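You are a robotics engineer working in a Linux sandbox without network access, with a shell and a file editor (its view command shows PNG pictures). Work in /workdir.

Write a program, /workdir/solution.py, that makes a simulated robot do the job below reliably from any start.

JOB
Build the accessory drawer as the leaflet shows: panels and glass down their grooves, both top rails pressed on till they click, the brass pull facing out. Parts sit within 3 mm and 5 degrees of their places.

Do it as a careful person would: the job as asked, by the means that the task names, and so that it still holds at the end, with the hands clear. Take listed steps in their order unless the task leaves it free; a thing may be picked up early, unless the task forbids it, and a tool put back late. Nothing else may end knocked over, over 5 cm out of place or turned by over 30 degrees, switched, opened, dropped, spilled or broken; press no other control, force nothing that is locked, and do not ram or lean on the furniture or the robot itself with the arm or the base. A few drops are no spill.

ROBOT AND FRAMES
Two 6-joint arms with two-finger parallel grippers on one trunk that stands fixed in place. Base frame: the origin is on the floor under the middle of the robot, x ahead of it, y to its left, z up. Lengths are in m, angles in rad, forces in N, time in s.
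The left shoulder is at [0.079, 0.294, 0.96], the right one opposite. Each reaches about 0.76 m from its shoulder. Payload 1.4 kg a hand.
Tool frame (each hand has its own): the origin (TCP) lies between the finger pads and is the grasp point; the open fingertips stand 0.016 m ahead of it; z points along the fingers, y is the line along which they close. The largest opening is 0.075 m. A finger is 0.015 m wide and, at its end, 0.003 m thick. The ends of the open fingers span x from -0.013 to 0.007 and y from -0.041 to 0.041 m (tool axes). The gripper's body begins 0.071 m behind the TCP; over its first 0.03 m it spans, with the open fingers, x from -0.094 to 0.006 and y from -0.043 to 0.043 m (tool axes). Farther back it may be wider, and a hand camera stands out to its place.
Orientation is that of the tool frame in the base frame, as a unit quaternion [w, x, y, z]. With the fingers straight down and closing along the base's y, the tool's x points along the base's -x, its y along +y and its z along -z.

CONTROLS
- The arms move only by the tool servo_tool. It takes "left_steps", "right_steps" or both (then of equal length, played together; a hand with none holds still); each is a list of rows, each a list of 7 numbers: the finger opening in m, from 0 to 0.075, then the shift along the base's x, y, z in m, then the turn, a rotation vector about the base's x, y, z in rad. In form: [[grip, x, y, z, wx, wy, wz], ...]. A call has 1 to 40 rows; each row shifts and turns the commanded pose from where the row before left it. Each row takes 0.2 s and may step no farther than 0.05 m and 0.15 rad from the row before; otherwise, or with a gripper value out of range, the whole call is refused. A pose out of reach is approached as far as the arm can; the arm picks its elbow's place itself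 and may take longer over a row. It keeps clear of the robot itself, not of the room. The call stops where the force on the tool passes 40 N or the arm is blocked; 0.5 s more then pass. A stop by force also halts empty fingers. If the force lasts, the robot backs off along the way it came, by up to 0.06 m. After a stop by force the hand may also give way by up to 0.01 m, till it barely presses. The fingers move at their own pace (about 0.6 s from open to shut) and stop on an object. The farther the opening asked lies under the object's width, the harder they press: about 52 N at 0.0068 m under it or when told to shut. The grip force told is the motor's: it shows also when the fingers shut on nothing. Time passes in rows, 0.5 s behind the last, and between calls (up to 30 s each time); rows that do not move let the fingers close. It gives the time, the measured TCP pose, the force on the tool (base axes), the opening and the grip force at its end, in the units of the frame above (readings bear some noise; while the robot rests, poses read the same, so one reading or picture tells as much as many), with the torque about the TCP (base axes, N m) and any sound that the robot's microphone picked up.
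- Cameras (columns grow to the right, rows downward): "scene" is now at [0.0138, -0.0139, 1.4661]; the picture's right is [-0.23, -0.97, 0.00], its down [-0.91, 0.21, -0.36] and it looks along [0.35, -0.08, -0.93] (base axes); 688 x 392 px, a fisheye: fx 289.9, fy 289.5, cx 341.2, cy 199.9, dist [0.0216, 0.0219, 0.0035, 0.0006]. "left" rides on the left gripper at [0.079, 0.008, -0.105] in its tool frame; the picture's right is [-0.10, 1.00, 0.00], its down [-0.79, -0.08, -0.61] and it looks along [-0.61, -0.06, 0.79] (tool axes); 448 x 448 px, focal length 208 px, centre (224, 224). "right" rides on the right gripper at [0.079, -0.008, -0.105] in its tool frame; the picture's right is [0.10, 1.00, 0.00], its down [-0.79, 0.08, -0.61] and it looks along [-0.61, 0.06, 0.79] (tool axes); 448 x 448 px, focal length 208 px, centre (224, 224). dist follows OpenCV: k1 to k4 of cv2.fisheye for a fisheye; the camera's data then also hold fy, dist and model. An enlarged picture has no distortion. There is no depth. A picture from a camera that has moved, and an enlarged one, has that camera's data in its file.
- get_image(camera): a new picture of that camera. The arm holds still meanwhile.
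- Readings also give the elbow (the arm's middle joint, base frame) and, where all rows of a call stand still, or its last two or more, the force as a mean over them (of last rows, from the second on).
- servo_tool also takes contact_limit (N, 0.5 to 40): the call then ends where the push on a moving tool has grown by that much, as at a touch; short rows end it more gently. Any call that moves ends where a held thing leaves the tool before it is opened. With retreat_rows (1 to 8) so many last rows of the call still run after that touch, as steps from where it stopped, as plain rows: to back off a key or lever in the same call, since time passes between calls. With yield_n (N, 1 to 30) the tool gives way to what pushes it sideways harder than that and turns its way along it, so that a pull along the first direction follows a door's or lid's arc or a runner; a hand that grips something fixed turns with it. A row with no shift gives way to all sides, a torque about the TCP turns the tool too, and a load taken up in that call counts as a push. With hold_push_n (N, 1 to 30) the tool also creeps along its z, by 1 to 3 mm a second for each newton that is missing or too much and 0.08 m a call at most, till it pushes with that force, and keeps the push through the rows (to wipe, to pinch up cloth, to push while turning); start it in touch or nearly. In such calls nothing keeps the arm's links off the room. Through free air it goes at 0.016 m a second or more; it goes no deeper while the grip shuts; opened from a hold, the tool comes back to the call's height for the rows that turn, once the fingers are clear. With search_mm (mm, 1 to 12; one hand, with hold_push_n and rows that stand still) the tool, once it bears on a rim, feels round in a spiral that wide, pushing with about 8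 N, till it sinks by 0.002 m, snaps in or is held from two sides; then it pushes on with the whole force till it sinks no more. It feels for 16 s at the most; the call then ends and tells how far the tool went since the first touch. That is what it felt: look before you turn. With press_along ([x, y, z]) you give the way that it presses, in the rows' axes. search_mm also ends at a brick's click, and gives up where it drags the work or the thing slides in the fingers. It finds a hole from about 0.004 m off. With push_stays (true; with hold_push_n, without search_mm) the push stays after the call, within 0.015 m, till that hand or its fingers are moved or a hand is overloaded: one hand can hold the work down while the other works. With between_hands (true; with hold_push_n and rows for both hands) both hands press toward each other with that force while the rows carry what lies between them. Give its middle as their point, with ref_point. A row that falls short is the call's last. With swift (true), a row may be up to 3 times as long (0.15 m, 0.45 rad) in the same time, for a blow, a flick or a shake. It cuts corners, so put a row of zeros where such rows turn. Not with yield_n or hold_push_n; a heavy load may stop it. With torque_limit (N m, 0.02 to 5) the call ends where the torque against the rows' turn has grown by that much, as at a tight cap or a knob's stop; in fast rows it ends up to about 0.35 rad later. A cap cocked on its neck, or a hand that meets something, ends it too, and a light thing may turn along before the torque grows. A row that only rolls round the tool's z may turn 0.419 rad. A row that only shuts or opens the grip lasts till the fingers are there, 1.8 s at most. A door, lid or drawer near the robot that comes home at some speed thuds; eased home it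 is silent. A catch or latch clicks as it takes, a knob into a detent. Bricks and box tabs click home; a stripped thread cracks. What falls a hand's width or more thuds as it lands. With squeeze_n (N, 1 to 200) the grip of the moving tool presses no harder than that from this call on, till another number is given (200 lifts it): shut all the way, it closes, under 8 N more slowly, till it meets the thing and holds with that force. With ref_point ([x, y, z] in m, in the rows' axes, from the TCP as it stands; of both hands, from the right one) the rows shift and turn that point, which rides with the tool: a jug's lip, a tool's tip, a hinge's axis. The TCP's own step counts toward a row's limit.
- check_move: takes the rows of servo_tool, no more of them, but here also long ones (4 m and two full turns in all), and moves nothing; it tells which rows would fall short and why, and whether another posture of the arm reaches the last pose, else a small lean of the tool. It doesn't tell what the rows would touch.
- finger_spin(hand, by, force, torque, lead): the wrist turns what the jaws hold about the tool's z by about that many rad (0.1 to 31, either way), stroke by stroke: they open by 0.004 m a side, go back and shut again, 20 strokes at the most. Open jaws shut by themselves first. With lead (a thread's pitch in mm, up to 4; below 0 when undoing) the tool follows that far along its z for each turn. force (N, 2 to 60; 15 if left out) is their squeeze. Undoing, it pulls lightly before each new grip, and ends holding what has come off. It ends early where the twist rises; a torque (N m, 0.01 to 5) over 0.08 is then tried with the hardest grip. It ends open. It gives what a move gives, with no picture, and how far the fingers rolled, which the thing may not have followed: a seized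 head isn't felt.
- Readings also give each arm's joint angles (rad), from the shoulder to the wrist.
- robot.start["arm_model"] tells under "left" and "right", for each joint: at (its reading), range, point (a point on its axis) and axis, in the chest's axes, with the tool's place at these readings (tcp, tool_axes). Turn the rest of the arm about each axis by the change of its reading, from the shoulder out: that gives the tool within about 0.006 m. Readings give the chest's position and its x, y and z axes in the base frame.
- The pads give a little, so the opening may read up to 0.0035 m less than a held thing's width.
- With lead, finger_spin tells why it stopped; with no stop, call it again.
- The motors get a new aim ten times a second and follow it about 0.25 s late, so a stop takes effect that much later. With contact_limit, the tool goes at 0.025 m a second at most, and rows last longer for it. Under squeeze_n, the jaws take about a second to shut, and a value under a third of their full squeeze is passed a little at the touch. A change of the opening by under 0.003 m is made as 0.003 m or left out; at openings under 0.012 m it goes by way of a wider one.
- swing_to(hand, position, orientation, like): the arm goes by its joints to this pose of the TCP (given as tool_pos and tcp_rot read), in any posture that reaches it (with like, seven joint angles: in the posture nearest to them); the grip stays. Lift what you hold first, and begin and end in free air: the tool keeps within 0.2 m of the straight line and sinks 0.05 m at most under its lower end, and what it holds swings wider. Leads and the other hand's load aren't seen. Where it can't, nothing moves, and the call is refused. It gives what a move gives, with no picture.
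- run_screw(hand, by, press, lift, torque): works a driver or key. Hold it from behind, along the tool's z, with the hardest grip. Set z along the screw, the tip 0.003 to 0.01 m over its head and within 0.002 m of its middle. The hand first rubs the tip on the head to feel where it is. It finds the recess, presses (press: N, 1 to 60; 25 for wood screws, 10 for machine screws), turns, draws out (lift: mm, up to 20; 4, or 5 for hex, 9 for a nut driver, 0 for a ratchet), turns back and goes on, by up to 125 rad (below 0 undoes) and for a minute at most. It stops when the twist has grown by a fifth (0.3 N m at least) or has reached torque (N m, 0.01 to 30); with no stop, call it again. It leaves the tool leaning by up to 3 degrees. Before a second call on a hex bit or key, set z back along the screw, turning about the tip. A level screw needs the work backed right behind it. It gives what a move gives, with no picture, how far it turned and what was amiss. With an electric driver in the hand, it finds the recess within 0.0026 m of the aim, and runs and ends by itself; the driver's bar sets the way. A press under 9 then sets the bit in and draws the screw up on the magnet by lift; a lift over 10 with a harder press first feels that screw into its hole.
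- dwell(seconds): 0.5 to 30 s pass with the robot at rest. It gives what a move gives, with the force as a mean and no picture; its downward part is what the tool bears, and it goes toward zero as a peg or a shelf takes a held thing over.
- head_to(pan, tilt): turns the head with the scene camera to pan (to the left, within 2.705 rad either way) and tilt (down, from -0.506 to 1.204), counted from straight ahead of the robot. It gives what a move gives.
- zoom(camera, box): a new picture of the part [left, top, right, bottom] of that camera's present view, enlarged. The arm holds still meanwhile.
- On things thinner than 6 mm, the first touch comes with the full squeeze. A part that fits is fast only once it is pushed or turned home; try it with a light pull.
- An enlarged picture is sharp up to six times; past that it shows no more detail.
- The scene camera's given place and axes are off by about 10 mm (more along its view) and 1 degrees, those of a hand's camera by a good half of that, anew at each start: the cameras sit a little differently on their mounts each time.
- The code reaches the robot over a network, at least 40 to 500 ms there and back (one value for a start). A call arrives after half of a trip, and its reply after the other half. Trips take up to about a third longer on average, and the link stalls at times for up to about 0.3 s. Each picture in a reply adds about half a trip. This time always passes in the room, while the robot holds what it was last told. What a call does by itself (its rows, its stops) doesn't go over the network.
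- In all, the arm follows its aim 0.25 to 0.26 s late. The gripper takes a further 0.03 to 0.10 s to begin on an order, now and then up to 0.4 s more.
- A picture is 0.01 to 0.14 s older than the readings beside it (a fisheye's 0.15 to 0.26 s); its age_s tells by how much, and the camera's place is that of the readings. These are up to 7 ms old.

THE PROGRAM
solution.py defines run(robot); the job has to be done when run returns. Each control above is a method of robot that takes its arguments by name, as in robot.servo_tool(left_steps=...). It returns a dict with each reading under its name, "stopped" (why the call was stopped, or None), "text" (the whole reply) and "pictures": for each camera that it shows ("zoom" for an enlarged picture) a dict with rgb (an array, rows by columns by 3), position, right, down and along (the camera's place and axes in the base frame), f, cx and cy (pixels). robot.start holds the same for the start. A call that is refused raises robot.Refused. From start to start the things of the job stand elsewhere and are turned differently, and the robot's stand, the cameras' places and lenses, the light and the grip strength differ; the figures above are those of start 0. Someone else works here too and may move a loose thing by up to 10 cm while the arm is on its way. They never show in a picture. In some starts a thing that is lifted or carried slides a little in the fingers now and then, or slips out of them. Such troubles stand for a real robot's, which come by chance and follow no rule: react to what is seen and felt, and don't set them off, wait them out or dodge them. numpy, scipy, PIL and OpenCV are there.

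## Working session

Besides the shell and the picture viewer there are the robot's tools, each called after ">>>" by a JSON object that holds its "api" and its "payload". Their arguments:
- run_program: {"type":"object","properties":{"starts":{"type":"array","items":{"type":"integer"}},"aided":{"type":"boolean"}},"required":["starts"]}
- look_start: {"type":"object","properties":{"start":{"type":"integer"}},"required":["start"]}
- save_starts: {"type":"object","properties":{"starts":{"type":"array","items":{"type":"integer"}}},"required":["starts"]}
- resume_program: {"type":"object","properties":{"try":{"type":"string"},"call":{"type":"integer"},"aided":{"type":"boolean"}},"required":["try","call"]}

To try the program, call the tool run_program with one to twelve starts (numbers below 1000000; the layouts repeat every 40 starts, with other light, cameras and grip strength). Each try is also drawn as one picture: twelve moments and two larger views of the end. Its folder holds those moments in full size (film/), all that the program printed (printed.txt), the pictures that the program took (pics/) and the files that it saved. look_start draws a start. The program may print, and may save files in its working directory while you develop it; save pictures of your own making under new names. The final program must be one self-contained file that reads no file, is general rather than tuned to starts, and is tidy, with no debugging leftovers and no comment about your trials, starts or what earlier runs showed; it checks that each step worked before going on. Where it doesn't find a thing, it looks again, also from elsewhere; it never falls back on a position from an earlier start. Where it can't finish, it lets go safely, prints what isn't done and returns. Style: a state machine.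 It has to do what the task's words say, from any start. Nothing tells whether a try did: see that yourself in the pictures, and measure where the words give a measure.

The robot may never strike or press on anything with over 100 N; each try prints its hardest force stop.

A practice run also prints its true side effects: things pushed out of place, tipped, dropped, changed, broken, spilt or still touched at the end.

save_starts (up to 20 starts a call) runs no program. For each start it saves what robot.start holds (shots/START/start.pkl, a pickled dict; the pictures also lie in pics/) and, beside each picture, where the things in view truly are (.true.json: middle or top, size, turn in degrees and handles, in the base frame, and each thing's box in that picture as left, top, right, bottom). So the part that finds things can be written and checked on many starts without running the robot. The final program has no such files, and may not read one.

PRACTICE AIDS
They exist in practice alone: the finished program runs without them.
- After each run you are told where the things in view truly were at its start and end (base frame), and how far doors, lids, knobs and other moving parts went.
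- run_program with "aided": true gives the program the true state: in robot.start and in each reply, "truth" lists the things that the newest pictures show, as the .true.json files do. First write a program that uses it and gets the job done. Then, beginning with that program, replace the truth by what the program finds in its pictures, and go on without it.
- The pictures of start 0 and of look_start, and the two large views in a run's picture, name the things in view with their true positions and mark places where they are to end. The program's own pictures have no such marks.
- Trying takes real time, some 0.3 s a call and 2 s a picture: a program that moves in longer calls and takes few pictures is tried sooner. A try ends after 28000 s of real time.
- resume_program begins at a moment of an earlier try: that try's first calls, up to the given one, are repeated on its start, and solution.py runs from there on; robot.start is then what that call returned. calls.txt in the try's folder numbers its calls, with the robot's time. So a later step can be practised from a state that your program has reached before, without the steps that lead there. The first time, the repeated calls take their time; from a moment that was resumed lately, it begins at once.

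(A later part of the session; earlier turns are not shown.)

```bash
cd /workdir && cat src/a_geom.py src/b_vision.py
```

```text
"""Builds the accessory drawer: back, sides, glass, top rails, brass pull.

Every part has an edge model that is fitted to the pictures of the head and hand
cameras. A part is carried to just above its place, steered in by sight from two
sides, lowered, and checked again after the hand has left it.
"""
from itertools import product

import cv2
import numpy as np
from scipy.spatial.transform import Rotation

MM = 0.001
DEG = np.pi / 180
HANDS = ('left', 'right')
BOARD_TOP = 0.748


# ---------------------------------------------------------------- poses

def rot(vector):
    return cv2.Rodrigues(np.asarray(vector, float).reshape(3))[0]


def rot_x(angle):
    return rot([angle, 0, 0])


def rot_y(angle):
    return rot([0, angle, 0])


def rot_z(angle):
    return rot([0, 0, angle])


def rotvec(matrix):
    return Rotation.from_matrix(matrix).as_rotvec()


def pose(turn=np.eye(3), place=(0, 0, 0)):
    out = np.eye(4)
    out[:3, :3] = turn
    out[:3, 3] = place
    return out


def shift(x=0.0, y=0.0, z=0.0):
    return pose(place=(x, y, z))


def flat_pose(x, y, yaw, z=BOARD_TOP):
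    return pose(rot_z(yaw), (x, y, z))


def inv(frame):
    return np.linalg.inv(frame)


def from_twist(twist):
    return pose(rot(twist[:3]), twist[3:])


def to_twist(frame):
    return np.r_[rotvec(frame[:3, :3]), frame[:3, 3]]


def between(start, end, share):
    return start @ from_twist(share * to_twist(inv(start) @ end))


def apply(frame, points):
    return points @ np.swapaxes(frame[..., :3, :3], -1, -2) + frame[..., None, :3, 3]


def yaw_of(frame):
    return np.arctan2(frame[..., 1, 0], frame[..., 0, 0])


def wrap(angle):
    return (angle + np.pi) % (2 * np.pi) - np.pi


def norm(vectors):
    return np.linalg.norm(vectors, axis=-1)


def spread(degrees, millimetres):
    """Covariance of a pose from its standard deviations about and along its axes."""
    deviations = np.r_[np.ones(3) * degrees * DEG, np.ones(3) * millimetres * MM]
    return np.diag(deviations ** 2 + 1e-14)


def tool_turn(yaw, lean):
    """Fingers down, leaning by `lean` toward the heading `yaw`."""
    return rot_z(yaw) @ rot_y(np.pi - lean)


# ---------------------------------------------------------------- shapes (in mm)

def rectangle(x0, x1, y0, y1, z):
    return [(x0, y0, z), (x1, y0, z), (x1, y1, z), (x0, y1, z)]


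def block(x0, x1, y0, y1, z0, z1):
    return np.array(rectangle(x0, x1, y0, y1, z0) + rectangle(x0, x1, y0, y1, z1), float)


def chain(points):
    return list(zip(points[:-1], points[1:]))


def loop(points):
    return chain(list(points) + [points[0]])


def prism_lines(near, far):
    return loop(near) + loop(far) + list(zip(near, far))


def block_lines(corners):
    return prism_lines(corners[:4], corners[4:])


def points_along(lines, step):
    """Points on the lines, the lines' directions there, and a rank to thin them by."""
    lines = np.array(lines, float).reshape(-1, 2, 3)
    way = lines[:, 1] - lines[:, 0]
    counts = np.ceil(norm(way) / step).astype(int)
    line = np.repeat(np.arange(len(lines)), counts)
    index = np.arange(len(line))
    share = (index - (np.cumsum(counts) - counts)[line] + 0.5) / counts[line]
    return ((lines[line, 0] + way[line] * share[:, None]) * MM,
            way[line] / norm(way[line])[:, None], index * 0.618034 % 1)


class Shape:
    """Convex blocks that hide and obstruct, and the edges that show in pictures."""
    FACES = np.array([(0, 1, 2), (4, 5, 6), (0, 1, 5), (1, 2, 6), (2, 3, 7), (3, 0, 4)])

    def __init__(self, blocks, lines=(), tint=None, clear=False, coarse=8):
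        self.corners = np.array(blocks, float) * MM
        a, b, c = np.moveaxis(self.corners[:, self.FACES], 2, 0)
        normal = np.cross(b - a, c - a)
        outward = np.sign((normal * (a - self.corners.mean(1, keepdims=True))).sum(2))
        normal *= (outward / norm(normal))[..., None]
        self.planes = np.concatenate([normal, -(normal * a).sum(2, keepdims=True)], 2)
        self.points, self.tangents, self.rank = points_along(lines, 1)
        every = self.corners.reshape(-1, 3)
        ribs = points_along([line for b in blocks for line in block_lines(b)], coarse)[0]
        self.hull = np.unique(np.vstack([ribs, every]).round(4), axis=0)
        self.half = every.max(0)
        self.box = block(*np.c_[every.min(0), every.max(0)].ravel())
        self.tint = tint
        self.clear = clear


GREEN = np.array([-60.0, 60.0, 0.0])
AMBER = np.array([15.0, 0.0, -15.0])
DARK = np.array([-15.0, -15.0, -15.0])
FLOOR_TOP, POST_TOP, PIN_TOP, PANEL_HALF = 16, 88, 97, 35.6
HOLES = (-104, 104)


def post_parts(groove):
    """Blocks and lines of a corner post, measured inward from the drawer's corner."""
    side, lead, mouth = 4.4, 1.5, POST_TOP - 5
    blocks = [block(9, 13, 4, 8, POST_TOP, PIN_TOP)]
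    for extra, top in ((0, mouth), (lead, POST_TOP)):
        a, b = side + extra, groove + extra
        blocks += [block(0, 16.4 - extra, 0, 16.4 - extra, 1, top), block(0, 22, 0, 11 - b, 1, top),
                   block(0, 11 - a, 0, 22, 1, top), block(11 + a, 22, 11 + b, 22, 1, top)]
    a, b, core = side + lead, groove + lead, 16.4 - lead
    outline = [(0, 0), (22, 0), (22, 11 - b), (core, 11 - b), (core, core), (11 - a, core), (11 - a, 22), (0, 22)]
    lines = loop([(x, y, POST_TOP) for x, y in outline]) + loop(rectangle(11 + a, 22, 11 + b, 22, POST_TOP))
    lines += [((x, y, FLOOR_TOP), (x, y, POST_TOP)) for x in (0, 22) for y in (0, 22)]
    for s in (-1, 1):
        lines += [((22, 11 + s * groove, FLOOR_TOP), (22, 11 + s * groove, mouth)),
                  ((11 + s * side, 22, FLOOR_TOP), (11 + s * side, 22, mouth))]
    return np.array(blocks), np.array(lines, float)


def drawer_shape():
    blocks = [block(-149.8, 149.8, -109.8, 109.8, 0, FLOOR_TOP - 0.2)]
    lines = loop(blocks[0][4:]) + loop(rectangle(-149.8, 149.8, -109.8, 109.8, 0.7))
    lines += loop(rectangle(-126, 126, -86, 86, FLOOR_TOP + 0.4))
    for sy, groove in ((1, 4.4), (-1, 2.3)):
        for sx in (1, -1):
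            for whole, piece in zip((blocks, lines), post_parts(groove)):
                whole += list(piece * [-sx, -sy, 1] + [150 * sx, 110 * sy, 0])
    return Shape(blocks, lines)


def board_shape():
    fittings = [block(-278, -222, -138, -134, 0, 16)]
    for x, half, places in ((215, 2, (-90, 90)), (280, 4, (-90, 90)), (-215, 4, (-30, 90)), (-280, 4, (-30, 90))):
        fittings += [block(x + s * (half + 0.8), x + s * (half + 6.6), y - 7.8, y + 7.8, 0, 13.6)
                     for y in places for s in (-1, 1)]
    fittings += [block(x - 19.8, x + 19.8, y - 6.8, y + 6.8, 0, 8) for x in (-355, 355) for y in (-60, 60)]
    lines = loop(rectangle(-437.5, 437.5, -167.5, 167.5, 0.2)) + [line for b in fittings for line in block_lines(b)]
    return Shape([block(-440, 440, -170, 170, -8, 0)] + fittings, lines, coarse=50)


def room_shape():
    """The table, and the robot's trunk and neck, in the base frame."""
    return Shape([block(140, 1200, -1200, 1200, 600, 740), block(-200, 150, -405, 405, 600, 900),
                  block(-100, 70, -80, 80, 900, 1400)], coarse=500)


def backdrop_shape():
    """The clothes and the leaflet behind the board."""
    return Shape([block(-500, 500, 195, 600, -8, 87), block(190, 700, 225, 600, -8, 260)], coarse=500)


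def panel_shape(half):
    body = block(-half, half, -4, 4, -PANEL_HALF, PANEL_HALF)
    lines = [line for y in (-4, 4) for s in (-1, 1) for line in (
        ((2 - half, y, s * PANEL_HALF), (half - 2, y, s * PANEL_HALF)),
        ((s * half, y, 2 - PANEL_HALF), (s * half, y, PANEL_HALF - 2)))]
    return Shape([body], lines)


def glass_shape():
    top, notch = PANEL_HALF, PANEL_HALF - 6
    outline = [(-133, -top), (133, -top), (133, top), (27.5, top),
               (24.5, notch), (-24.5, notch), (-27.5, top), (-133, top)]
    blocks = [block(-133, 133, -2, 2, -top, notch)] + [block(27.5 * s, 133 * s, -2, 2, 0, top) for s in (-1, 1)]
    return Shape(blocks, prism_lines(*([(x, y, z) for x, z in outline] for y in (-2, 2))), GREEN, clear=True)


def rail_shape():
    body = block(-109.9, 109.9, -10.9, 10.9, -5.9, 5.9)
    lines = block_lines(body)
    lines += [line for line in lines if line[0][0] == line[1][0]]
    for x in HOLES:
        for z in (-6, 6):
            lines += loop([(x + 3.3 * np.cos(a), 3.3 * np.sin(a), z) for a in np.arange(24) * np.pi / 12]) * 6
    return Shape([body], lines, AMBER)


def pull_shape():
    outline = [(-12.5, -4.7), (-12.5, 9), (12.5, 9), (12.5, -9), (10.9, -9), (9.2, -6.6), (9.2, 5.4),
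               (4.6, 5.4), (4.6, -6.6), (2.9, -9), (1.2, -9), (1.2, 5.4), (-9.5, 5.4), (-9.5, -4.7)]
    near, far = ([(x, y, z) for y, z in outline] for x in (-24, 24))
    blocks = [block(-24, 24, y0, y1, z, 9) for y0, y1, z in (
        (-12.5, 12.5, 5.4), (-12.5, -9.5, -4.7), (1.2, 4.6, -6.6), (9.2, 12.5, -6.6), (1.2, 2.9, -9), (10.9, 12.5, -9))]
    return Shape(blocks, loop(near) + loop(far) + list(zip(near[:4], far[:4])), AMBER)


def finger_shape(side):
    levels = [(15.8, -5, 2.6), (4, -16, 4.7), (-11.3, -25.8, 7.45), (-41, -45, 19.8), (-55, -100, 25), (-70, -100, 25)]
    cuts = [rectangle(back, 6, 0, side * thick, z) for z, back, thick in levels]
    outline = [(6, side * thick, z) for z, _, thick in levels[3::-1]] + [(6, 0, 15.8)]
    outline += [(back, 0, z) for z, back, _ in levels[:4]]
    return Shape([np.array(a + b, float) for a, b in chain(cuts)], chain(outline), DARK, coarse=12)


def palm_shape():
    return Shape([block(-98, 6, -48, 48, -94, -67), block(-72, -16, -28, 28, -195, -94),
                  block(-16, 82, -14, 14, -128, -117)], coarse=20)


class Body:
    """A frame whose pose is estimated, perhaps riding on another and with a shape."""

    def __init__(self, shape=None, parent=None, frame=np.eye(4)):
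        self.shape = shape
        self.parent = parent
        self.expect(frame, spread(0, 0))

    def expect(self, frame, cov):
        """Set what is believed of the pose before the next pictures are fitted."""
        self.local = self.prior = frame
        self.cov = self.prior_cov = cov

    def loosen(self, cov):
        self.expect(self.local, self.cov + cov)

    def attach(self, parent):
        frame = self.world if parent is None else inv(parent.world) @ self.world
        self.parent = parent
        self.expect(frame, self.cov)

    def rides_on(self, other):
        return self is other or (self.parent is not None and self.parent.rides_on(other))

    @property
    def world(self):
        return self.local if self.parent is None else self.parent.world @ self.local

    @property
    def box(self):
        return apply(self.world, self.shape.box)

    @property
    def planes(self):
        return self.shape.planes @ inv(self.world)


def clearance(points, bodies, margins=0.0, enough=0.05):
    """Least distance, beyond their margins, of each set of points (..., n, 3) from the bodies."""
    flat = points.reshape(-1, 3).astype(np.float32)
    least = np.full(len(flat), enough, np.float32)
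    for body in bodies:
        box = body.box
        near = np.flatnonzero(((flat > box.min(0) - enough) & (flat < box.max(0) + enough)).all(1))
        if len(near):
            spots = flat[near].T
            found = least[near]
            for planes in body.planes.astype(np.float32):
                found = np.minimum(found, (planes[:, :3] @ spots + planes[:, 3:]).max(0))
            least[near] = found
    return (least.reshape(points.shape[:-1]) - margins).min(-1)


# ---------------------------------------------------------------- fitting edge models

def to_pixels(lens, points):
    """Pixel centres of points given in a camera's frame."""
    x, y, z = np.moveaxis(points, -1, 0)
    if lens.get('model') == 'fisheye':
        radius = np.hypot(x, y) + 1e-12
        angle = np.arctan2(radius, z)
        scale = angle * np.polyval([*lens['dist'][::-1], 1], angle ** 2) / radius
    else:
        scale = 1 / np.maximum(z, 1e-3)
    return np.stack([lens['cx'] - 0.5 + lens['f'] * x * scale,
                     lens['cy'] - 0.5 + lens.get('fy', lens['f']) * y * scale], -1)


def told_pose(picture):
    u, _, v = np.linalg.svd(np.c_[picture['right'], picture['down'], picture['along']])
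    return pose(u @ v, picture['position'])


def sample(image, pixels):
    pixels = pixels.astype(np.float32)
    return cv2.remap(image, pixels[..., 0], pixels[..., 1], cv2.INTER_LINEAR, borderMode=cv2.BORDER_REPLICATE)


def ray_hits(eye, points, planes, reach=1.0, shrink=0.3 * MM):
    """Whether the rays from the eye through the points enter a block before `reach`."""
    hit = np.zeros(len(points), bool)
    rays = (points - eye).T.astype(np.float32)
    for faces in planes:
        rate = faces[:, :3].astype(np.float32) @ rays + np.float32(1e-12)
        at = -(faces[:, :3] @ eye + faces[:, 3] + shrink).astype(np.float32)[:, None] / rate
        enter = np.where(rate < 0, at, 0).max(0)
        hit |= enter < np.minimum(np.where(rate > 0, at, reach).min(0), reach)
    return hit


class View:
    """One picture and the camera that took it."""

    def __init__(self, picture, camera):
        self.lens = picture
        self.camera = camera
        self.image = cv2.GaussianBlur(np.asarray(picture['rgb'], np.float32), (0, 0), 0.8)
        self.size = np.array(self.image.shape[1::-1])
        self.slopes = [cv2.Scharr(self.image, -1, dx, 1 - dx) / 32 for dx in (1, 0)]
        lit = self.image[::3, ::3].max(2) < 250
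        self.grain = 0.5 + 2 * np.median(np.r_[norm(self.slopes[0][::3, ::3])[lit], 0.5])

    def project(self, points):
        local = apply(inv(self.camera.world), points)
        return to_pixels(self.lens, local), local[..., 2]

    def frames(self, pixels, depth):
        return (depth > 0.03) & (pixels > 3).all(-1) & (pixels < self.size - 4).all(-1)

    def blocks_in_sight(self, bodies):
        found = [np.zeros((0, 6, 4))]
        for body in bodies:
            pixels, depth = self.project(apply(body.world, body.shape.corners))
            outside = (pixels < 0).all(1).any(1) | (pixels > self.size).all(1).any(1) | (depth < 0).all(1)
            found.append(body.planes[~outside])
        return np.concatenate(found)

    def shows(self, points, bodies):
        """Which of the points are in the picture and not hidden by the bodies."""
        seen = self.frames(*self.project(points))
        seen[seen] = ~ray_hits(self.camera.world[:3, 3], points[seen], self.blocks_in_sight(bodies))
        return seen

    def edge_points(self, body, scenery, step, most):
        """Visible points on a body's edges: place, pixel, normal in the picture."""
        frame = body.world
        points = apply(frame, body.shape.points)
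        pixels, depth = self.project(points)
        along = self.project(points + body.shape.tangents @ frame[:3, :3].T * MM)[0] - pixels
        density = np.minimum(norm(along) / step, 1) * self.frames(pixels, depth)
        keep = body.shape.rank < density * min(1, 2 * most / (density.sum() + 1))
        keep[keep] = self.shows(points[keep], [b for b in scenery if b is not body and not b.shape.clear] + [body])
        along = along[keep] / norm(along[keep])[:, None]
        return points[keep], pixels[keep], along[:, ::-1] * [-1, 1]

    def edges_near(self, body, pixels, normals, reach, count):
        """Offsets along each normal at which the picture has an edge, and how well each suits."""
        steps = np.arange(-np.ceil(reach.max()) - 3, np.ceil(reach.max()) + 4)
        tangents = normals[:, ::-1] * [1, -1]
        line = pixels[:, None] + normals[:, None] * steps[:, None]
        gx, gy = (sum(sample(slope, line + k * tangents[:, None]) for k in (-2, 0, 2)) / 3 for slope in self.slopes)
        nx, ny = normals.T.astype(np.float32)[..., None, None]
        across, lengthwise = norm(gx * nx + gy * ny), norm(gx * ny - gy * nx)[:, 3:-3]
        before, peak, after = across[:, 2:-4], across[:, 3:-3], across[:, 4:-2]
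        weight = peak ** 2 / (peak ** 2 + self.grain ** 2 + 6 * lengthwise ** 2)
        weight *= (peak >= before) & (peak > after) & (weight > 0.3) & (abs(steps[3:-3]) <= reach[:, None])
        if body.shape.tint is not None:
            colour = sample(self.image, line)
            tint = colour @ body.shape.tint / (colour.sum(2) + 30)
            inward = self.covers(body, pixels + 3 * normals) * 1.0 - self.covers(body, pixels - 3 * normals)
            weight = weight * (0.65 + 0.55 * np.tanh((tint[:, 6:] - tint[:, :-6]) * inward[:, None]))
        offset = steps[3:-3] + 0.5 * (before - after) / np.minimum(before - 2 * peak + after, -1e-3)
        best = np.argsort(-weight, 1)[:, :count]
        return np.take_along_axis(offset, best, 1), np.take_along_axis(weight, best, 1)

    def covers(self, body, pixels):
        lens, frame = self.lens, self.camera.world
        rays = np.c_[(pixels + 0.5 - [lens['cx'], lens['cy']]) / lens['f'], np.ones(len(pixels))]
        return ray_hits(frame[:3, 3], apply(frame, rays), body.planes, 5.0, 0.0)


class Fit:
    """Moves uncertain poses until the edges of the bodies lie on those in the views."""
    TRUST = 0.15

    def __init__(self, views, bodies, unknowns, scenery):
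        self.views, self.bodies, self.unknowns, self.scenery = views, bodies, unknowns, scenery
        self.roots = [np.linalg.cholesky(u.prior_cov) for u in unknowns]
        self.random = np.random.default_rng(0)
        self.labels = np.zeros((0, 2), int)
        self.matched = np.zeros(0)

    def search(self, width=1.0):
        for scale in (width, width / 4):
            self.improve(scale)
        return self.refine()

    def refine(self):
        for _ in range(2):
            self.improve(0.0)
        return self

    def support(self, body=None, views=None):
        """Share of the edge points that found an edge, and their number."""
        chosen = np.isin(self.labels[:, 0], [self.views.index(v) for v in views or self.views])
        if body is not None:
            chosen &= self.labels[:, 1] == self.bodies.index(body)
        return self.matched[chosen].sum() / (chosen.sum() + 3), int(chosen.sum())

    def measure(self, view, body, width):
        points, pixels, normals = view.edge_points(body, self.scenery, *((7, 150) if width else (4, 400)))
        if not len(points):
            return None
        frame = view.camera.world
        local = apply(inv(frame), points)
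        zoom = view.lens['f'] / local[:, 2]
        rate = np.c_[normals, -(normals * local[:, :2]).sum(1) / local[:, 2]] * zoom[:, None] @ frame[:3, :3].T
        columns = []
        for unknown, root in zip(self.unknowns, self.roots):
            sign = body.rides_on(unknown) * 1.0 - view.camera.rides_on(unknown)
            pull = rate @ unknown.world[:3, :3]
            columns.append(sign * np.c_[np.cross(apply(inv(unknown.world), points), pull), pull] @ root)
        slope = np.hstack(columns)
        slack = np.hypot(0.7, 0.2 * MM * zoom)
        reach = np.minimum(3 * width * norm(slope) + 4 * slack, 150)
        return (slope, slack, *view.edges_near(body, pixels, normals, reach, 6 if width else 2))

    def improve(self, width):
        found = {(v, b): self.measure(view, body, width)
                 for v, view in enumerate(self.views) for b, body in enumerate(self.bodies)}
        found = {label: rows for label, rows in found.items() if rows is not None}
        if not found:
            self.labels, self.matched = np.zeros((0, 2), int), np.zeros(0)
            return
        self.labels = np.repeat(list(found), [len(rows[0]) for rows in found.values()], 0)
        slope, slack, offset, weight = (np.concatenate(column).astype(np.float32) for column in zip(*found.values()))
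        offset, weight = offset.T[:, None].copy(), weight.T[:, None].copy()
        moved = np.concatenate([np.linalg.solve(root, to_twist(inv(u.prior) @ u.local))
                                for u, root in zip(self.unknowns, self.roots)])
        size = len(moved)

        def closeness(guesses, blur, rows=slice(None)):
            scale = np.hypot(slack[rows], np.float32(blur * width) * norm(slope[rows]))
            miss = (offset[..., rows] - guesses.astype(np.float32) @ slope[rows].T) / scale
            return 1 / (1 + miss * miss), miss, scale

        def best_of(guesses, blur, count, stride=1):
            rows = slice(None, None, stride)
            score = (weight[..., rows] * closeness(guesses, blur, rows)[0]).max(0).sum(1) * stride
            return guesses[np.argsort(((guesses + moved) ** 2).sum(1) - 4 * self.TRUST * score)[:count]]

        guesses = np.zeros((1, size))
        if width:
            tries = self.random.normal(size=(3000, size)) * width * self.random.uniform(0.4, 1.4, (3000, 1))
            guesses = np.vstack([guesses, best_of(tries, 0.15, 60, len(slope) // 200 + 1)])
        exact = slope.astype(float)
        products = (exact[:, :, None] * exact[:, None]).reshape(len(slope), -1)
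        for blur, count in ((0.2, 61), (0.15, 61), (0.1, 40), (0.07, 24), (0.05, 16), (0.03, 12), (0.02, 8), (0.01, 1)):
            close, miss, scale = closeness(guesses, blur)
            pull = self.TRUST * weight * close * close
            stiffness = ((pull.sum(0) / scale ** 2) @ products).reshape(-1, size, size) + np.eye(size)
            force = ((pull * miss).sum(0) / scale) @ exact - guesses - moved
            guesses = best_of(guesses + np.linalg.solve(stiffness, force[..., None])[..., 0], blur, count)
        self.matched = ((abs(closeness(guesses, 0)[1]) < 1.6) & (weight > 0.2)).any(0)[0]
        cov = np.linalg.inv(stiffness[0])
        for k, (unknown, root) in enumerate(zip(self.unknowns, self.roots)):
            own = slice(6 * k, 6 * k + 6)
            unknown.local = unknown.prior @ from_twist(root @ (moved + guesses[0])[own])
            unknown.cov = root @ cov[own, own] @ root.T


class Plan:
    """Pictures laid onto a level plane, to search a whole area for an outline."""

    def __init__(self, views, height, area, cell):
        self.xs, self.ys = (np.arange(low, high, cell) for low, high in area)
        self.cell, self.height = cell, height
        grid = np.stack(np.meshgrid(self.xs, self.ys, [height], indexing='ij'), -1)[:, :, 0]
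        self.colour = np.zeros(grid.shape, np.float32)
        self.slopes = np.zeros((2, *grid.shape), np.float32)
        inside = np.full(grid.shape[:2], 3.0)
        for view in views:
            pixels, depth = view.project(grid)
            blur = max(0.3, 0.4 * cell * view.lens['f'] / np.median(depth))
            colour = sample(cv2.GaussianBlur(view.image, (0, 0), blur), pixels)
            border = np.minimum(pixels, view.size - pixels).min(2)
            better = (border > inside) & (depth > 0)
            inside[better], self.colour[better] = border[better], colour[better]
            for axis in (0, 1):
                self.slopes[axis][better] = cv2.Scharr(np.log(colour + 20), -1, axis, 1 - axis)[better] / 32

    def blank(self, eye, blocks):
        """Wipe out what the eye sees of these blocks."""
        mask = np.zeros(self.colour.shape[:2], np.uint8)
        for corners in blocks:
            shadow = eye + (corners - eye) * (self.height - eye[2]) / (corners[:, 2:] - eye[2])
            cells = (shadow[:, 1::-1] - [self.ys[0], self.xs[0]]) / self.cell
            cv2.fillConvexPoly(mask, cv2.convexHull(np.round(cells).astype(np.int32)), 1)
        self.slopes[:, cv2.dilate(mask, np.ones((3, 3), np.uint8)) > 0] = 0

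    def edge_maps(self, tint):
        """For sixteen outward directions, how much each cell looks like such a border."""
        maps = []
        for angle in np.arange(16) * np.pi / 8:
            across = self.slopes[0] * np.cos(angle) + self.slopes[1] * np.sin(angle)
            lengthwise = norm(self.slopes[1] * np.cos(angle) - self.slopes[0] * np.sin(angle))
            edge = norm(across) ** 2 / (norm(across) ** 2 + 0.07 ** 2 + 6 * lengthwise ** 2)
            edge *= 0.75 - 0.25 * np.tanh(across @ tint)
            maps.append(cv2.GaussianBlur(edge.astype(np.float32), (0, 0), 0.7))
        return maps

    def hole_map(self):
        """How much each cell looks like a small dark spot, or lies near one."""
        light = np.log(self.colour[..., 0] + 20)
        ring = np.round(5 * MM / self.cell * np.array([rot_z(a)[:2, 0] for a in np.arange(8) * np.pi / 4]))
        depth = np.min([np.roll(light, step, (0, 1)) for step in ring.astype(int)], 0) - light
        depth *= self.slopes.any((0, 3))
        return cv2.GaussianBlur(cv2.dilate(np.clip(3 * depth, 0, 1), np.ones((3, 3))), (0, 0), 1)

    def find(self, half, tint, yaws, count, holes=()):
        """Best places (x, y, yaw) of a rectangle whose sides show, and end at its corners."""
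        probes = [(np.array([x, 0, 0]), None, 5) for x in holes]
        for side, (depth, span) in enumerate([half, half[::-1]] * 2):
            turn, weight = rot_z(side * np.pi / 2), np.sqrt(span)
            inner = np.linspace(-0.85, 0.85, int(1.5 * weight) + 1) * span
            probes += [(turn @ [depth, at, 0], 4 * side, weight / len(inner)) for at in inner]
            probes += [(turn @ [depth, s * (span + beyond), 0], 4 * side, -weight / 10)
                       for s in (-1, 1) for beyond in (10, 20)]
        pad = int((np.hypot(*half) + 30) * MM / self.cell)
        maps = [np.pad(m, pad) for m in self.edge_maps(tint) + [self.hole_map()]]
        rows, columns = self.colour.shape[:2]
        best, best_yaw = np.zeros((2, rows, columns), np.float32)
        for yaw in yaws:
            score, turn = np.zeros((rows, columns), np.float32), rot_z(yaw) * MM / self.cell
            for point, facing, weight in probes:
                i, j = np.round((turn @ point)[:2]).astype(int) + pad
                layer = maps[-1 if facing is None else (facing + round(yaw * 8 / np.pi)) % 16]
                score += np.float32(weight) * layer[i:i + rows, j:j + columns]
            best_yaw[score > best] = yaw
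            best = np.maximum(best, score)
        places = []
        for _ in range(count):
            i, j = np.unravel_index(best.argmax(), best.shape)
            places.append((self.xs[i], self.ys[j], best_yaw[i, j]))
            cv2.circle(best, (int(j), int(i)), int(0.02 / self.cell), 0, -1)
        return places
```

```bash
cd /workdir && cat src/c_arm.py src/d_world.py src/e_move.py src/f_plan.py
```

```text
# ---------------------------------------------------------------- arms

class Arm:
    """Kinematics of one arm, and how its true pose differs from its readings."""
    JOINTS = [0, 1, 3, 4, 5, 6]
    DRIFT = spread(0.7, 2.0)

    def __init__(self, name, start):
        self.name = name
        self.side = 1 if name == 'left' else -1
        self.measure_links(start['arm_model'][name], np.array(start['chest position']))
        self.hand = Body(palm_shape())
        self.fingers = [Body(finger_shape(s), self.hand) for s in (1, -1)]
        self.lens = start['pictures'][name]
        self.camera = Body(Shape([block(-12, 12, -12, 12, -26, -2)], coarse=12), self.hand)
        self.camera.expect(inv(self.told(start)) @ told_pose(self.lens), spread(0.5, [4, 4, 8]))
        sizes = zip(self.lengths / MM, (45, 38, 40), (45, 38, 90))
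        self.links = [Body(Shape([block(-back, half, -half, half, -30, length + 35)], coarse=40))
                      for length, half, back in sizes]
        self.bodies = [self.hand, self.camera] + self.fingers + self.links
        self.error = np.zeros(24)
        self.error_cov = np.diag(np.r_[(np.array([0.5, 0.6, 0.6, 1.5, 1.5, 2.0]) * DEG) ** 2,
                                       np.diag(spread([0.2, 0.2, 0.8], [7, 7, 1.5])), np.diag(spread(1.5, 3)), np.diag(self.DRIFT)])
        self.angles = self.solve(self.told(start))
        self.load = None
        self.grip = 0.075
        self.update(start)

    def measure_links(self, model, chest):
        points, axes = np.array(model['point']) + chest, np.array(model['axis'])
        tool = pose(np.array(model['tool_axes']).T, model['tcp'] + chest)
        wrist = points[6] + axes[6] * ((points[5] - points[6]) @ axes[6])
        self.base = np.r_[points[0, :2], points[1, 2]]
        self.shoulder = norm(points[1, :2] - points[0, :2])
        self.lengths = norm(np.diff([points[1], points[3], points[4], wrist], axis=0))
        self.wrist = apply(inv(tool), wrist[None])[0]
        angles = self.solve(tool)
        signs = np.sign((axes[self.JOINTS] * self.jacobian(angles)[:3].T).sum(1))
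        room = (np.array(model['range']) - np.array(model['at'])[:, None])[self.JOINTS]
        self.limits = np.sort(angles[:, None] + signs[:, None] * room, 1)
        self.limits[2, 0] = 0.3

    def told(self, reading):
        w, x, y, z = reading[self.name + '_tcp_rot']
        return pose(Rotation.from_quat([x, y, z, w]).as_matrix(), reading[self.name + '_tool_pos'])

    def solve(self, tools):
        """Joint angles that give these tool poses."""
        turn = tools[..., :3, :3]
        x, y, z = np.moveaxis(tools[..., :3, 3] + turn @ self.wrist - self.base, -1, 0)
        heading = np.arctan2(y, x)
        c, s = np.cos(heading), np.sin(heading)
        across = c[..., None] * turn[..., 1, :] - s[..., None] * turn[..., 0, :]
        pitch = np.arctan2(c * turn[..., 0, 2] + s * turn[..., 1, 2], turn[..., 2, 2]) % (2 * np.pi)
        upper, fore, last = self.lengths
        out, up = np.hypot(x, y) - self.shoulder - last * np.sin(pitch), z - last * np.cos(pitch)
        elbow = np.arccos(np.clip((out ** 2 + up ** 2 - upper ** 2 - fore ** 2) / (2 * upper * fore), -1, 1))
        shoulder = np.arctan2(out, up) - np.arctan2(fore * np.sin(elbow), upper + fore * np.cos(elbow))
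        return np.stack([heading, shoulder, elbow, pitch - shoulder - elbow,
                         -np.arcsin(np.clip(across[..., 2], -1, 1)), np.arctan2(across[..., 0], across[..., 1])], -1)

    def joint_frames(self, angles):
        """Frames of the six joints and of the tool."""
        steps = [pose(rot_z(angles[0]), self.base), pose(rot_y(angles[1]), (self.shoulder, 0, 0)),
                 pose(rot_y(angles[2]), (0, 0, self.lengths[0])), pose(rot_y(angles[3]), (0, 0, self.lengths[1])),
                 pose(rot_x(angles[4]), (0, 0, self.lengths[2])), pose(rot_z(angles[5])), shift(*-self.wrist)]
        frames = steps[:1]
        for step in steps[1:]:
            frames.append(frames[-1] @ step)
        return np.array(frames)

    def jacobian(self, angles):
        """Turn and shift of the tool, in base axes, for each joint."""
        frames = self.joint_frames(angles)
        axes = frames[range(6), :3, [2, 1, 1, 1, 0, 2]]
        return np.vstack([axes.T, np.cross(axes, frames[6, :3, 3] - frames[:6, :3, 3]).T])

    def room(self, angles):
        """How far the joints are from their ends."""
        return np.minimum(angles - self.limits[:, 0], self.limits[:, 1] - angles).min(-1)

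    def strain(self, tools):
        """A cost that grows as these tool poses near the end of the arm's reach."""
        room = self.room(self.solve(tools))
        return np.where(room > 0.06, (np.maximum(0.4 - room, 0) / 0.12) ** 2, np.inf)

    def within_reach(self, tool):
        """Joint angles for the reading that brings the hand truly nearest to this pose."""
        return np.clip(self.solve(self.reading_for(tool)), self.limits[:, 0] + 0.01, self.limits[:, 1] - 0.01)

    def tool_at(self, angles):
        return self.joint_frames(angles)[-1]

    def error_map(self, tool):
        """How joint, base, tool and passing errors displace the tool, in its own axes."""
        base = np.eye(6)
        base[3:, :3] = np.cross(np.eye(3), tool[:3, 3] - [0.4, 0, BOARD_TOP]).T
        to_tool = np.kron(np.eye(2), tool[:3, :3].T)
        return np.hstack([to_tool @ self.jacobian(self.solve(tool)), to_tool @ base, np.eye(6), np.eye(6)])

    def correction(self, tool):
        return from_twist(self.error_map(tool) @ self.error)

    def reading_for(self, tool):
        """The reading at which the hand truly is at this pose."""
        return tool @ inv(self.correction(tool @ inv(self.correction(tool))))

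    def update(self, reading):
        self.tool = self.told(reading)
        self.opening = reading[self.name + '_opening']
        self.force = np.array(reading.get(self.name + '_mean force', reading[self.name + '_contact_force']))
        before, self.angles = self.angles, self.solve(self.tool)
        kept = np.r_[np.ones(18), np.full(6, np.exp(-norm(self.angles - before) / 0.5))]
        self.error = self.error * kept
        self.error_cov = self.error_cov * np.outer(kept, kept)
        self.error_cov[18:, 18:] += self.DRIFT * (1.001 - kept[-1] ** 2)
        for finger, s in zip(self.fingers, (1, -1)):
            finger.local = shift(y=s * self.opening / 2)
        for link, frame in zip(self.links, self.joint_frames(self.angles)[1:]):
            link.local = frame
        self.predict()

    def predict(self):
        effect = self.error_map(self.tool)
        self.hand.expect(self.tool @ self.correction(self.tool), effect @ self.error_cov @ effect.T)

    def learn(self):
        """Take the hand's fitted pose into the error model."""
        hand = self.hand
        gain = self.error_cov @ self.error_map(self.tool).T @ inv(hand.prior_cov)
        self.error = self.error + gain @ (to_twist(inv(self.tool) @ hand.local) - to_twist(inv(self.tool) @ hand.prior))
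        self.error_cov = self.error_cov + gain @ (hand.cov - hand.prior_cov) @ gain.T
        self.error_cov = (self.error_cov + self.error_cov.T) / 2
        self.error_cov[18:, 18:] += 0.02 * self.DRIFT
        self.predict()

    def hull(self, opening):
        """Points on the gripper, in the tool's frame."""
        return np.vstack([f.shape.hull + [0, s * opening / 2, 0] for f, s in zip(self.fingers, (1, -1))]
                         + [self.hand.shape.hull, apply(self.camera.local, self.camera.shape.hull)])

    @property
    def rest_angles(self):
        return np.array([1.25 * self.side, -0.35, 1.85, 1.2, 0.0, 0.0])


def rows_through(frames, grip, speed):
    """Servo rows that lead through the poses, starting and ending gently."""
    frames = np.array(frames)
    turns = Rotation.from_matrix(frames[:, :3, :3])
    steps = np.maximum(norm(np.diff(frames[:, :3, 3], axis=0)), (turns[1:] * turns[:-1].inv()).magnitude() / 3)
    marks = np.r_[0, np.cumsum(steps + 1e-9)]
    count = int(marks[-1] / (0.2 * speed)) + (4 if marks[-1] > 0.1 * speed else 2)
    pace = np.minimum(np.minimum(np.arange(count) + 1, count - np.arange(count)), 3)
    rows, last = [], frames[0]
    for at in np.interp(np.cumsum(pace) / pace.sum() * marks[-1], marks, np.arange(len(marks))):
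        k = min(int(at), len(frames) - 2)
        frame = between(frames[k], frames[k + 1], at - k)
        rows.append([float(v) for v in (grip, *(frame - last)[:3, 3], *rotvec(frame[:3, :3] @ last[:3, :3].T))])
        last = frame
    return rows


# ---------------------------------------------------------------- what is known of the scene

def spot(x, y, z, yaw=0):
    return pose(rot_z(yaw * DEG), np.array([x, y, z]) * MM)


HALF_TURN = spot(0, 0, 0, 180)


class Part(Body):
    """A loose part: where it may stand at first, and where in the drawer it belongs."""

    def __init__(self, name, kind, shape, seats, rack=None):
        super().__init__(shape)
        self.name, self.kind, self.seats, self.rack = name, kind, seats, rack
        self.turns = [np.eye(4)] + [HALF_TURN] * (kind != 'pull')
        self.found = False
        self.done = False

    def offset_from(self, frame):
        """How far the two ends of the part's underside are from where they would be in that pose."""
        ends = self.shape.half * [[-1, 0, -1], [1, 0, -1]]
        return apply(inv(frame) @ self.world, ends) - ends


def drawer_parts():
    """The parts in the leaflet's order."""
    level = FLOOR_TOP + PANEL_HALF
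    sides = [spot(x, 0, level, 90) for x in (139, -139)]
    rails = [spot(x, 0, POST_TOP + 6, 90) for x in (139, -139)]
    return [Part('back panel', 'panel', panel_shape(133), [spot(0, 99, level)], spot(280, 0, PANEL_HALF, 90)),
            Part('first side panel', 'panel', panel_shape(93), sides, spot(-215, 30, PANEL_HALF, 90)),
            Part('second side panel', 'panel', panel_shape(93), sides, spot(-280, 30, PANEL_HALF, 90)),
            Part('glass pane', 'panel', glass_shape(), [spot(0, -99, level)], spot(215, 0, PANEL_HALF, 90)),
            Part('first top rail', 'rail', rail_shape(), rails),
            Part('second top rail', 'rail', rail_shape(), rails),
            Part('brass pull', 'pull', pull_shape(), [spot(0, -105.9, level + PANEL_HALF - 11.4)])]


class World:
    """Takes pictures, and keeps the poses of the hands and of all things up to date."""
    AREA = ((0.16, 0.8), (-0.8, 0.65))
    DOUBT = {'panel': spread([2, 0, 1.5], [6, 4, 0]), 'rail': spread([12, 3, 2], [5, 5, 5]),
             'pull': spread([7, 3, 5], [4, 4, 4])}
    TILTS = {'panel': [(0, 0, 0)], 'rail': [(0, 0, 0), (0, 5, 0), (0, -5, 0), (0, 0, 28), (0, 0, -28)],
             'pull': [(yaw, 0, roll) for yaw in (0, 180) for roll in (4, 16, 32)]}

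    def __init__(self, robot):
        self.robot = robot
        self.arms = [Arm(name, robot.start) for name in HANDS]
        self.head = Body()
        self.board = Body(board_shape())
        self.drawer = Body(drawer_shape())
        self.parts = drawer_parts()
        self.room = Body(room_shape())
        self.backdrop = Body(backdrop_shape(), self.board)

    @property
    def things(self):
        return [self.board, self.drawer] + [part for part in self.parts if part.found]

    @property
    def scenery(self):
        return self.things + [self.room] + [body for arm in self.arms for body in arm.bodies]

    def obstacles(self, *apart):
        return [self.room, self.backdrop] + [t for t in self.things if not any(t.rides_on(b) for b in apart)]

    def update(self, reading):
        for arm in self.arms:
            arm.update(reading)

    def zoom(self, name, box):
        return self.robot.zoom(camera=name, box=[int(v) for v in box])['pictures']['zoom']

    def close_view(self, points, arm=None):
        """An enlarged picture of these points, from the head or from a hand."""
        name, camera = (arm.name, arm.camera) if arm else ('scene', self.head)
        lens = self.robot.start['pictures'][name]
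        size = np.array(lens['rgb'].shape[1::-1])
        pixels = np.clip(to_pixels(lens, apply(inv(camera.world), points)), 0, size)
        low, high = pixels.min(0), pixels.max(0)
        half = int(np.clip((high - low).max() / 2 + (25 if arm else 6), 40, size.min() / 2))
        middle = np.clip((low + high) // 2, half, size - half)
        return View(self.zoom(name, np.r_[middle - half, middle + half]), camera)

    def hand_view(self, arm):
        return View(self.robot.get_image(camera=arm.name)['pictures'][arm.name], arm.camera)

    def overview(self):
        return [View(self.zoom('scene', (x, 100, x + 175, 275)), self.head) for x in (130, 260, 390)]

    def fit(self, views, bodies, unknowns):
        return Fit(views, bodies, unknowns, self.scenery)

    def best_pose(self, body, frames, doubt, views):
        """Fit the body from each of these poses and keep the best; returns the supports, best first."""
        results = []
        for frame in frames:
            body.expect(frame, doubt)
            results.append((self.fit(views, [body], [body]).search().support()[0], body.local, body.cov))
        results.sort(key=lambda result: -result[0])
        if results:
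            body.expect(*results[0][1:])
        return [result[0] for result in results] or [0.0]

    def calibrate_hand(self, arm):
        """Find how the hand's camera sits on its mount, from the outline of the fingers."""
        view = View(self.zoom(arm.name, (110, 130, 340, 360)), arm.camera)
        if Fit([view], arm.fingers, [arm.camera], [arm.hand]).search().support()[0] < 0.7:
            arm.camera.expect(arm.camera.prior, arm.camera.prior_cov)
            return False
        arm.camera.loosen(spread(0.02, 0.1))
        return True

    def find_board(self, views):
        """The board lies level, so it also tells how the head camera sits."""
        plan = Plan(views, BOARD_TOP, self.AREA, 6 * MM)
        for place in plan.find((437.5, 167.5), -AMBER, np.arange(-110, -69) * DEG, 3):
            self.head.local = self.head.prior
            self.board.expect(flat_pose(*place), spread([0, 0, 2], [20, 20, 0]))
            if Fit(views, [self.board], [self.head, self.board], []).search().support()[0] > 0.45:
                return True
        return False

    def find_drawer(self, views):
        yaw = yaw_of(self.drawer.world)
        plan = Plan(views, BOARD_TOP + 0.01, self.AREA, 5 * MM)
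        frames = [flat_pose(*place) for place in plan.find((150, 110), -DARK, yaw + np.arange(-90, 90, 2) * DEG, 4)]
        return self.best_pose(self.drawer, frames, spread([0, 0, 3], [9, 9, 0]), views)[0] > 0.5

    def tell_front(self):
        """The glass has the narrower grooves."""
        frame = self.drawer.world
        views = [self.close_view(apply(frame, block(x - 15, x + 15, y - 15, y + 15, 0, PIN_TOP) * MM))
                 for x in (-139, 139) for y in (-99, 99)]
        best, other = self.best_pose(self.drawer, [frame, frame @ HALF_TURN], spread([0, 0, 0.2], [0.5, 0.5, 0]), views)
        return best - other > 0.02

    def guesses(self, part, views):
        """Poses in which the part might rest, the likeliest first."""
        half = part.shape.half
        step = 2 * MM / half[0]
        plan = Plan(views, BOARD_TOP + 2 * half[2], self.AREA, 2.5 * MM)
        tint = -DARK if part.shape.tint is None else part.shape.tint
        others = [thing for thing in self.things if thing is not part]
        plan.blank(self.head.world[:3, 3], np.concatenate([apply(b.world, b.shape.corners) for b in others])[1:])
        places = plan.find(half[:2] / MM, tint, np.arange(0, np.pi, step), 3, HOLES * (part.kind == 'rail'))
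        return [flat_pose(*place, BOARD_TOP + half[2]) for place in places]

    def tilted(self, part, frames):
        turns = Rotation.from_euler('ZYX', self.TILTS[part.kind], degrees=True).as_matrix()
        return [pose(rot_z(yaw_of(frame)) @ turn, frame[:3, 3]) for frame in frames for turn in turns]

    def find_part(self, part, views):
        """Search the rack, then the whole work area."""
        part.parent, part.found = None, False
        doubt = self.DOUBT[part.kind]
        if part.rack is not None:
            part.found = self.best_pose(part, [self.board.world @ part.rack], doubt, views)[0] > 0.6
        for frame in [] if part.found else self.guesses(part, views):
            close = [self.close_view(apply(frame, part.shape.box))]
            if self.best_pose(part, self.tilted(part, [frame]), doubt, close)[0] > (0.7 if part.kind == 'rail' else 0.5):
                part.found = True
                break
        return part.found

    def free_seats(self, part):
        return [seat for seat in part.seats
                if not any(other.done and norm((other.local - seat)[:3, 3]) < 0.01 for other in self.parts)]

    def observe(self, views, unknowns, width=1.0):
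        """Fit the unknown poses, and those of the hands that took pictures, to all that the views show."""
        arms = [arm for arm in self.arms if any(view.camera is arm.camera for view in views)]
        fit = self.fit(views, self.things, [arm.hand for arm in arms] + unknowns).search(width)
        for arm in arms:
            arm.learn()
        return fit

    def survey(self):
        """Find everything; returns the names of what was not found."""
        views = self.overview()
        self.head.expect(told_pose(views[0].lens), spread(1, [8, 8, 14]))
        if not self.find_board(views):
            return ['work board']
        if not self.find_drawer(views):
            return ['drawer floor']
        for part in self.parts[:4]:
            self.find_part(part, views)
        for thing in self.things[1:]:
            thing.loosen(spread([0, 0, 0.5], [4, 4, 0]))
        self.fit(views, self.things, [self.head] + self.things).refine()
        for part in self.parts[4:]:
            self.find_part(part, views)
        missing = [part.name for part in self.parts if not part.found]
        return missing if self.tell_front() else missing + ["the drawer's front"]


# ---------------------------------------------------------------- moving

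class Trouble(Exception):
    """A step did not go as expected."""


def raised(frames, height):
    return shift(z=height) @ frames


class Mover:
    """Moves one arm at a time, to poses that are meant truly and not as read."""

    def __init__(self, world):
        self.world = world

    def send(self, arm, rows, **options):
        for first in range(0, len(rows), 40):
            reply = self.world.robot.servo_tool(**{arm.name + '_steps': rows[first:first + 40]}, **options)
            self.world.update(reply)
            if reply['stopped']:
                raise Trouble('the %s arm was stopped: %s' % (arm.name, reply['stopped']))
        return reply

    def set_grip(self, arm, opening, **options):
        arm.grip = float(min(opening, 0.075))
        return self.send(arm, [[arm.grip, 0, 0, 0, 0, 0, 0]] * 2, **options)

    def straight(self, arm, tool, speed=0.06):
        return self.send(arm, rows_through([arm.tool, arm.tool_at(arm.within_reach(tool))], arm.grip, speed))

    def rise(self, arm, height, speed=0.06):
        return self.straight(arm, raised(arm.hand.world, height), speed)

    def sweep(self, arm, stops):
        """Readings along a path that is straight in the joints between these stops."""
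        return [arm.tool_at(a + (b - a) * share) for a, b in chain(stops)
                for share in np.linspace(0, 1, int(abs(b - a).max() / 0.04) + 2)]

    def lifted(self, arm, angles, height):
        """Joint angles with the tool at least at this height, drawn in if it would be out of reach."""
        tool = arm.tool_at(angles)
        if tool[2, 3] >= height:
            return angles
        tool[2, 3] = height
        return np.clip(arm.solve(tool), arm.limits[:, 0] + 0.05, arm.limits[:, 1] - 0.05)

    def travel_to(self, arm, angles):
        """Go to these joint angles over whatever lies between."""
        points = arm.hull(arm.opening)
        if arm.load:
            points = np.vstack([points, apply(arm.load.local, arm.load.shape.hull)])
        obstacles = self.world.obstacles(arm.hand) + [b for a in self.world.arms if a is not arm for b in a.bodies]
        best = (-np.inf, None)
        for height in BOARD_TOP + np.array([0, 0.08, 0.12, 0.15, 0.18, 0.21, 0.24, 0.28, 0.32]):
            path = self.sweep(arm, [arm.angles, self.lifted(arm, arm.angles, height),
                                    self.lifted(arm, angles, height), angles])
            truly = np.array([tool @ arm.correction(tool) for tool in path])
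            spots = apply(truly, points)
            free = clearance(spots, obstacles)
            wanted = np.min([free[end] - MM + 0.2 * norm((spots - spots[end])[..., :2]).max(1) - 0.003
                             for end in (0, -1)], 0)
            spare = (free - np.minimum(wanted, 0.025)).min()
            if spare > best[0]:
                best = spare, path
            if spare >= 0:
                break
        self.send(arm, rows_through([arm.tool] + best[1][1:], arm.grip, 0.15 if arm.load else 0.2))

    def travel(self, arm, tool):
        self.travel_to(arm, arm.within_reach(tool))

    def park(self, arm):
        if norm(arm.angles - arm.rest_angles) > 0.2:
            self.travel_to(arm, arm.rest_angles)


# ---------------------------------------------------------------- planning

class Grasps:
    """Tool poses in a part's frame: as the fingers come to it, and once they have shut on it."""
    SPAN = {'panel': 60, 'rail': 90, 'pull': 15}
    STYLES = {  # height of the fingertips in mm, roll and skew against the part in degrees, cost
        'panel': [(6, 0, 0, 0)],
        'rail': [(-4.2, 0, 0, 0), (-1, 0, 0, 3), (2.3, 0, 0, 10), (-4.2, 0, 25, 6), (-4.2, 0, -25, 6)],
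        'pull': [(-2.5, 0, 0, 0), (-1, 0, 0, 0.5), (-1, -5, 0, 2), (1, -5, 0, 5)]}

    def __init__(self, part):
        span, rows = self.SPAN[part.kind], []
        for lean, flip in product(range(-28, 50, 7), (0, 180)):
            tool = spot(0, 0, 6 * abs(np.sin(lean * DEG)), flip) @ pose(tool_turn(0, lean * DEG)) @ spot(0, 0, -16)
            cost = (lean / 25) ** 2
            for along, (tips, roll, skew, extra) in product(range(-span, span + 1, 15), self.STYLES[part.kind]):
                rows.append((spot(along, 0, tips, skew) @ pose(rot_x(roll * DEG)) @ tool, spot(along, 0, tips) @ tool,
                             2 * part.shape.half[1], cost + extra + (along / min(35, 0.7 * span)) ** 2))
            if part.kind == 'pull':
                endwise = spot(0, -4, -2, 90) @ tool
                rows.append((endwise, endwise, 2 * part.shape.half[0], cost + 5))
        self.take, self.hold, self.width, self.cost = map(np.array, zip(*rows))
        self.opening = self.width + (0.024 if part.kind == 'panel' else 0.015)


class Transfer:
    """One hand takes a part with one grasp to a goal on the drawer or on the board."""

    def __init__(self, part, arm, grasps, index, base, goal):
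        self.part, self.arm, self.index, self.base, self.goal = part, arm, index, base, goal
        self.take, self.hold = grasps.take[index], grasps.hold[index]
        self.width, self.opening = grasps.width[index], grasps.opening[index]

    def above(self, height):
        return raised(self.base.world @ self.goal, height)


class Planner:
    """Chooses hands, grasps and places from what the arms can reach."""
    ENTRY = {'panel': 0.088, 'rail': 0.02, 'pull': 0.03}

    def __init__(self, world):
        self.world = world
        self.grasps = {part: Grasps(part) for part in world.parts}

    def crowding(self, arm, tools, openings, obstacles):
        """A cost that grows as the gripper nears the obstacles."""
        cost = np.zeros(len(tools))
        for opening in np.unique(openings):
            hull, same = arm.hull(opening), openings == opening
            free = clearance(apply(tools[same], hull), obstacles, 0.08 * np.maximum(-hull[:, 2] - 0.01, 0), 0.02)
            tips = np.vstack([hull[hull[:, 2] > 0] + np.array([x, y, 0]) * MM for x in (-5, 5) for y in (-3, 3)])
            tight = clearance(apply(tools[same], tips), obstacles, 0, 0.01) < -2 * MM
            cost[same] = np.where(free > -0.5 * MM, 2.0 * tight, np.inf)
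        return cost

    def pick_costs(self, part, arm, frame):
        grasps = self.grasps[part]
        tools = frame @ grasps.take
        cost = grasps.cost + arm.strain(tools) + np.minimum(arm.strain(raised(tools, 0.04)), 12) / 2
        usable = np.isfinite(cost)
        others = self.world.obstacles(part)
        itself = Body(part.shape, None, frame)
        cost[usable] += self.crowding(arm, tools[usable], grasps.opening[usable], others + [itself])
        cost[usable] += self.crowding(arm, tools[usable], grasps.width[usable], others)
        return cost

    def seat_costs(self, part, arm, seat, drawers):
        """Cost of each grasp for setting the part into this seat, for each pose of the drawer."""
        world, grasps = self.world, self.grasps[part]
        near = [Body(world.drawer.shape), Body(part.shape, None, seat)]
        if part.kind == 'pull':
            near += [Body(other.shape, None, place) for other in world.parts[:-1] for place in other.seats]
        usable = np.isfinite(self.crowding(arm, seat @ grasps.hold, grasps.opening, near))
        tools = drawers[:, None] @ (seat @ grasps.hold[usable])
        cost = np.full((len(drawers), len(usable)), np.inf)
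        cost[:, usable] = arm.strain(tools) + arm.strain(raised(tools, self.ENTRY[part.kind]))
        return cost

    def to_seat(self, part):
        """The cheapest transfer of the part to a free seat, and its cost."""
        world, best = self.world, (np.inf, None)
        for arm in world.arms:
            picks = self.pick_costs(part, arm, part.world)
            for seat, turn in product(world.free_seats(part), part.turns):
                cost = picks + self.seat_costs(part, arm, seat @ turn, world.drawer.world[None])[0]
                if cost.min() < best[0]:
                    best = cost.min(), Transfer(part, arm, self.grasps[part], cost.argmin(), world.drawer, seat @ turn)
        return best
```

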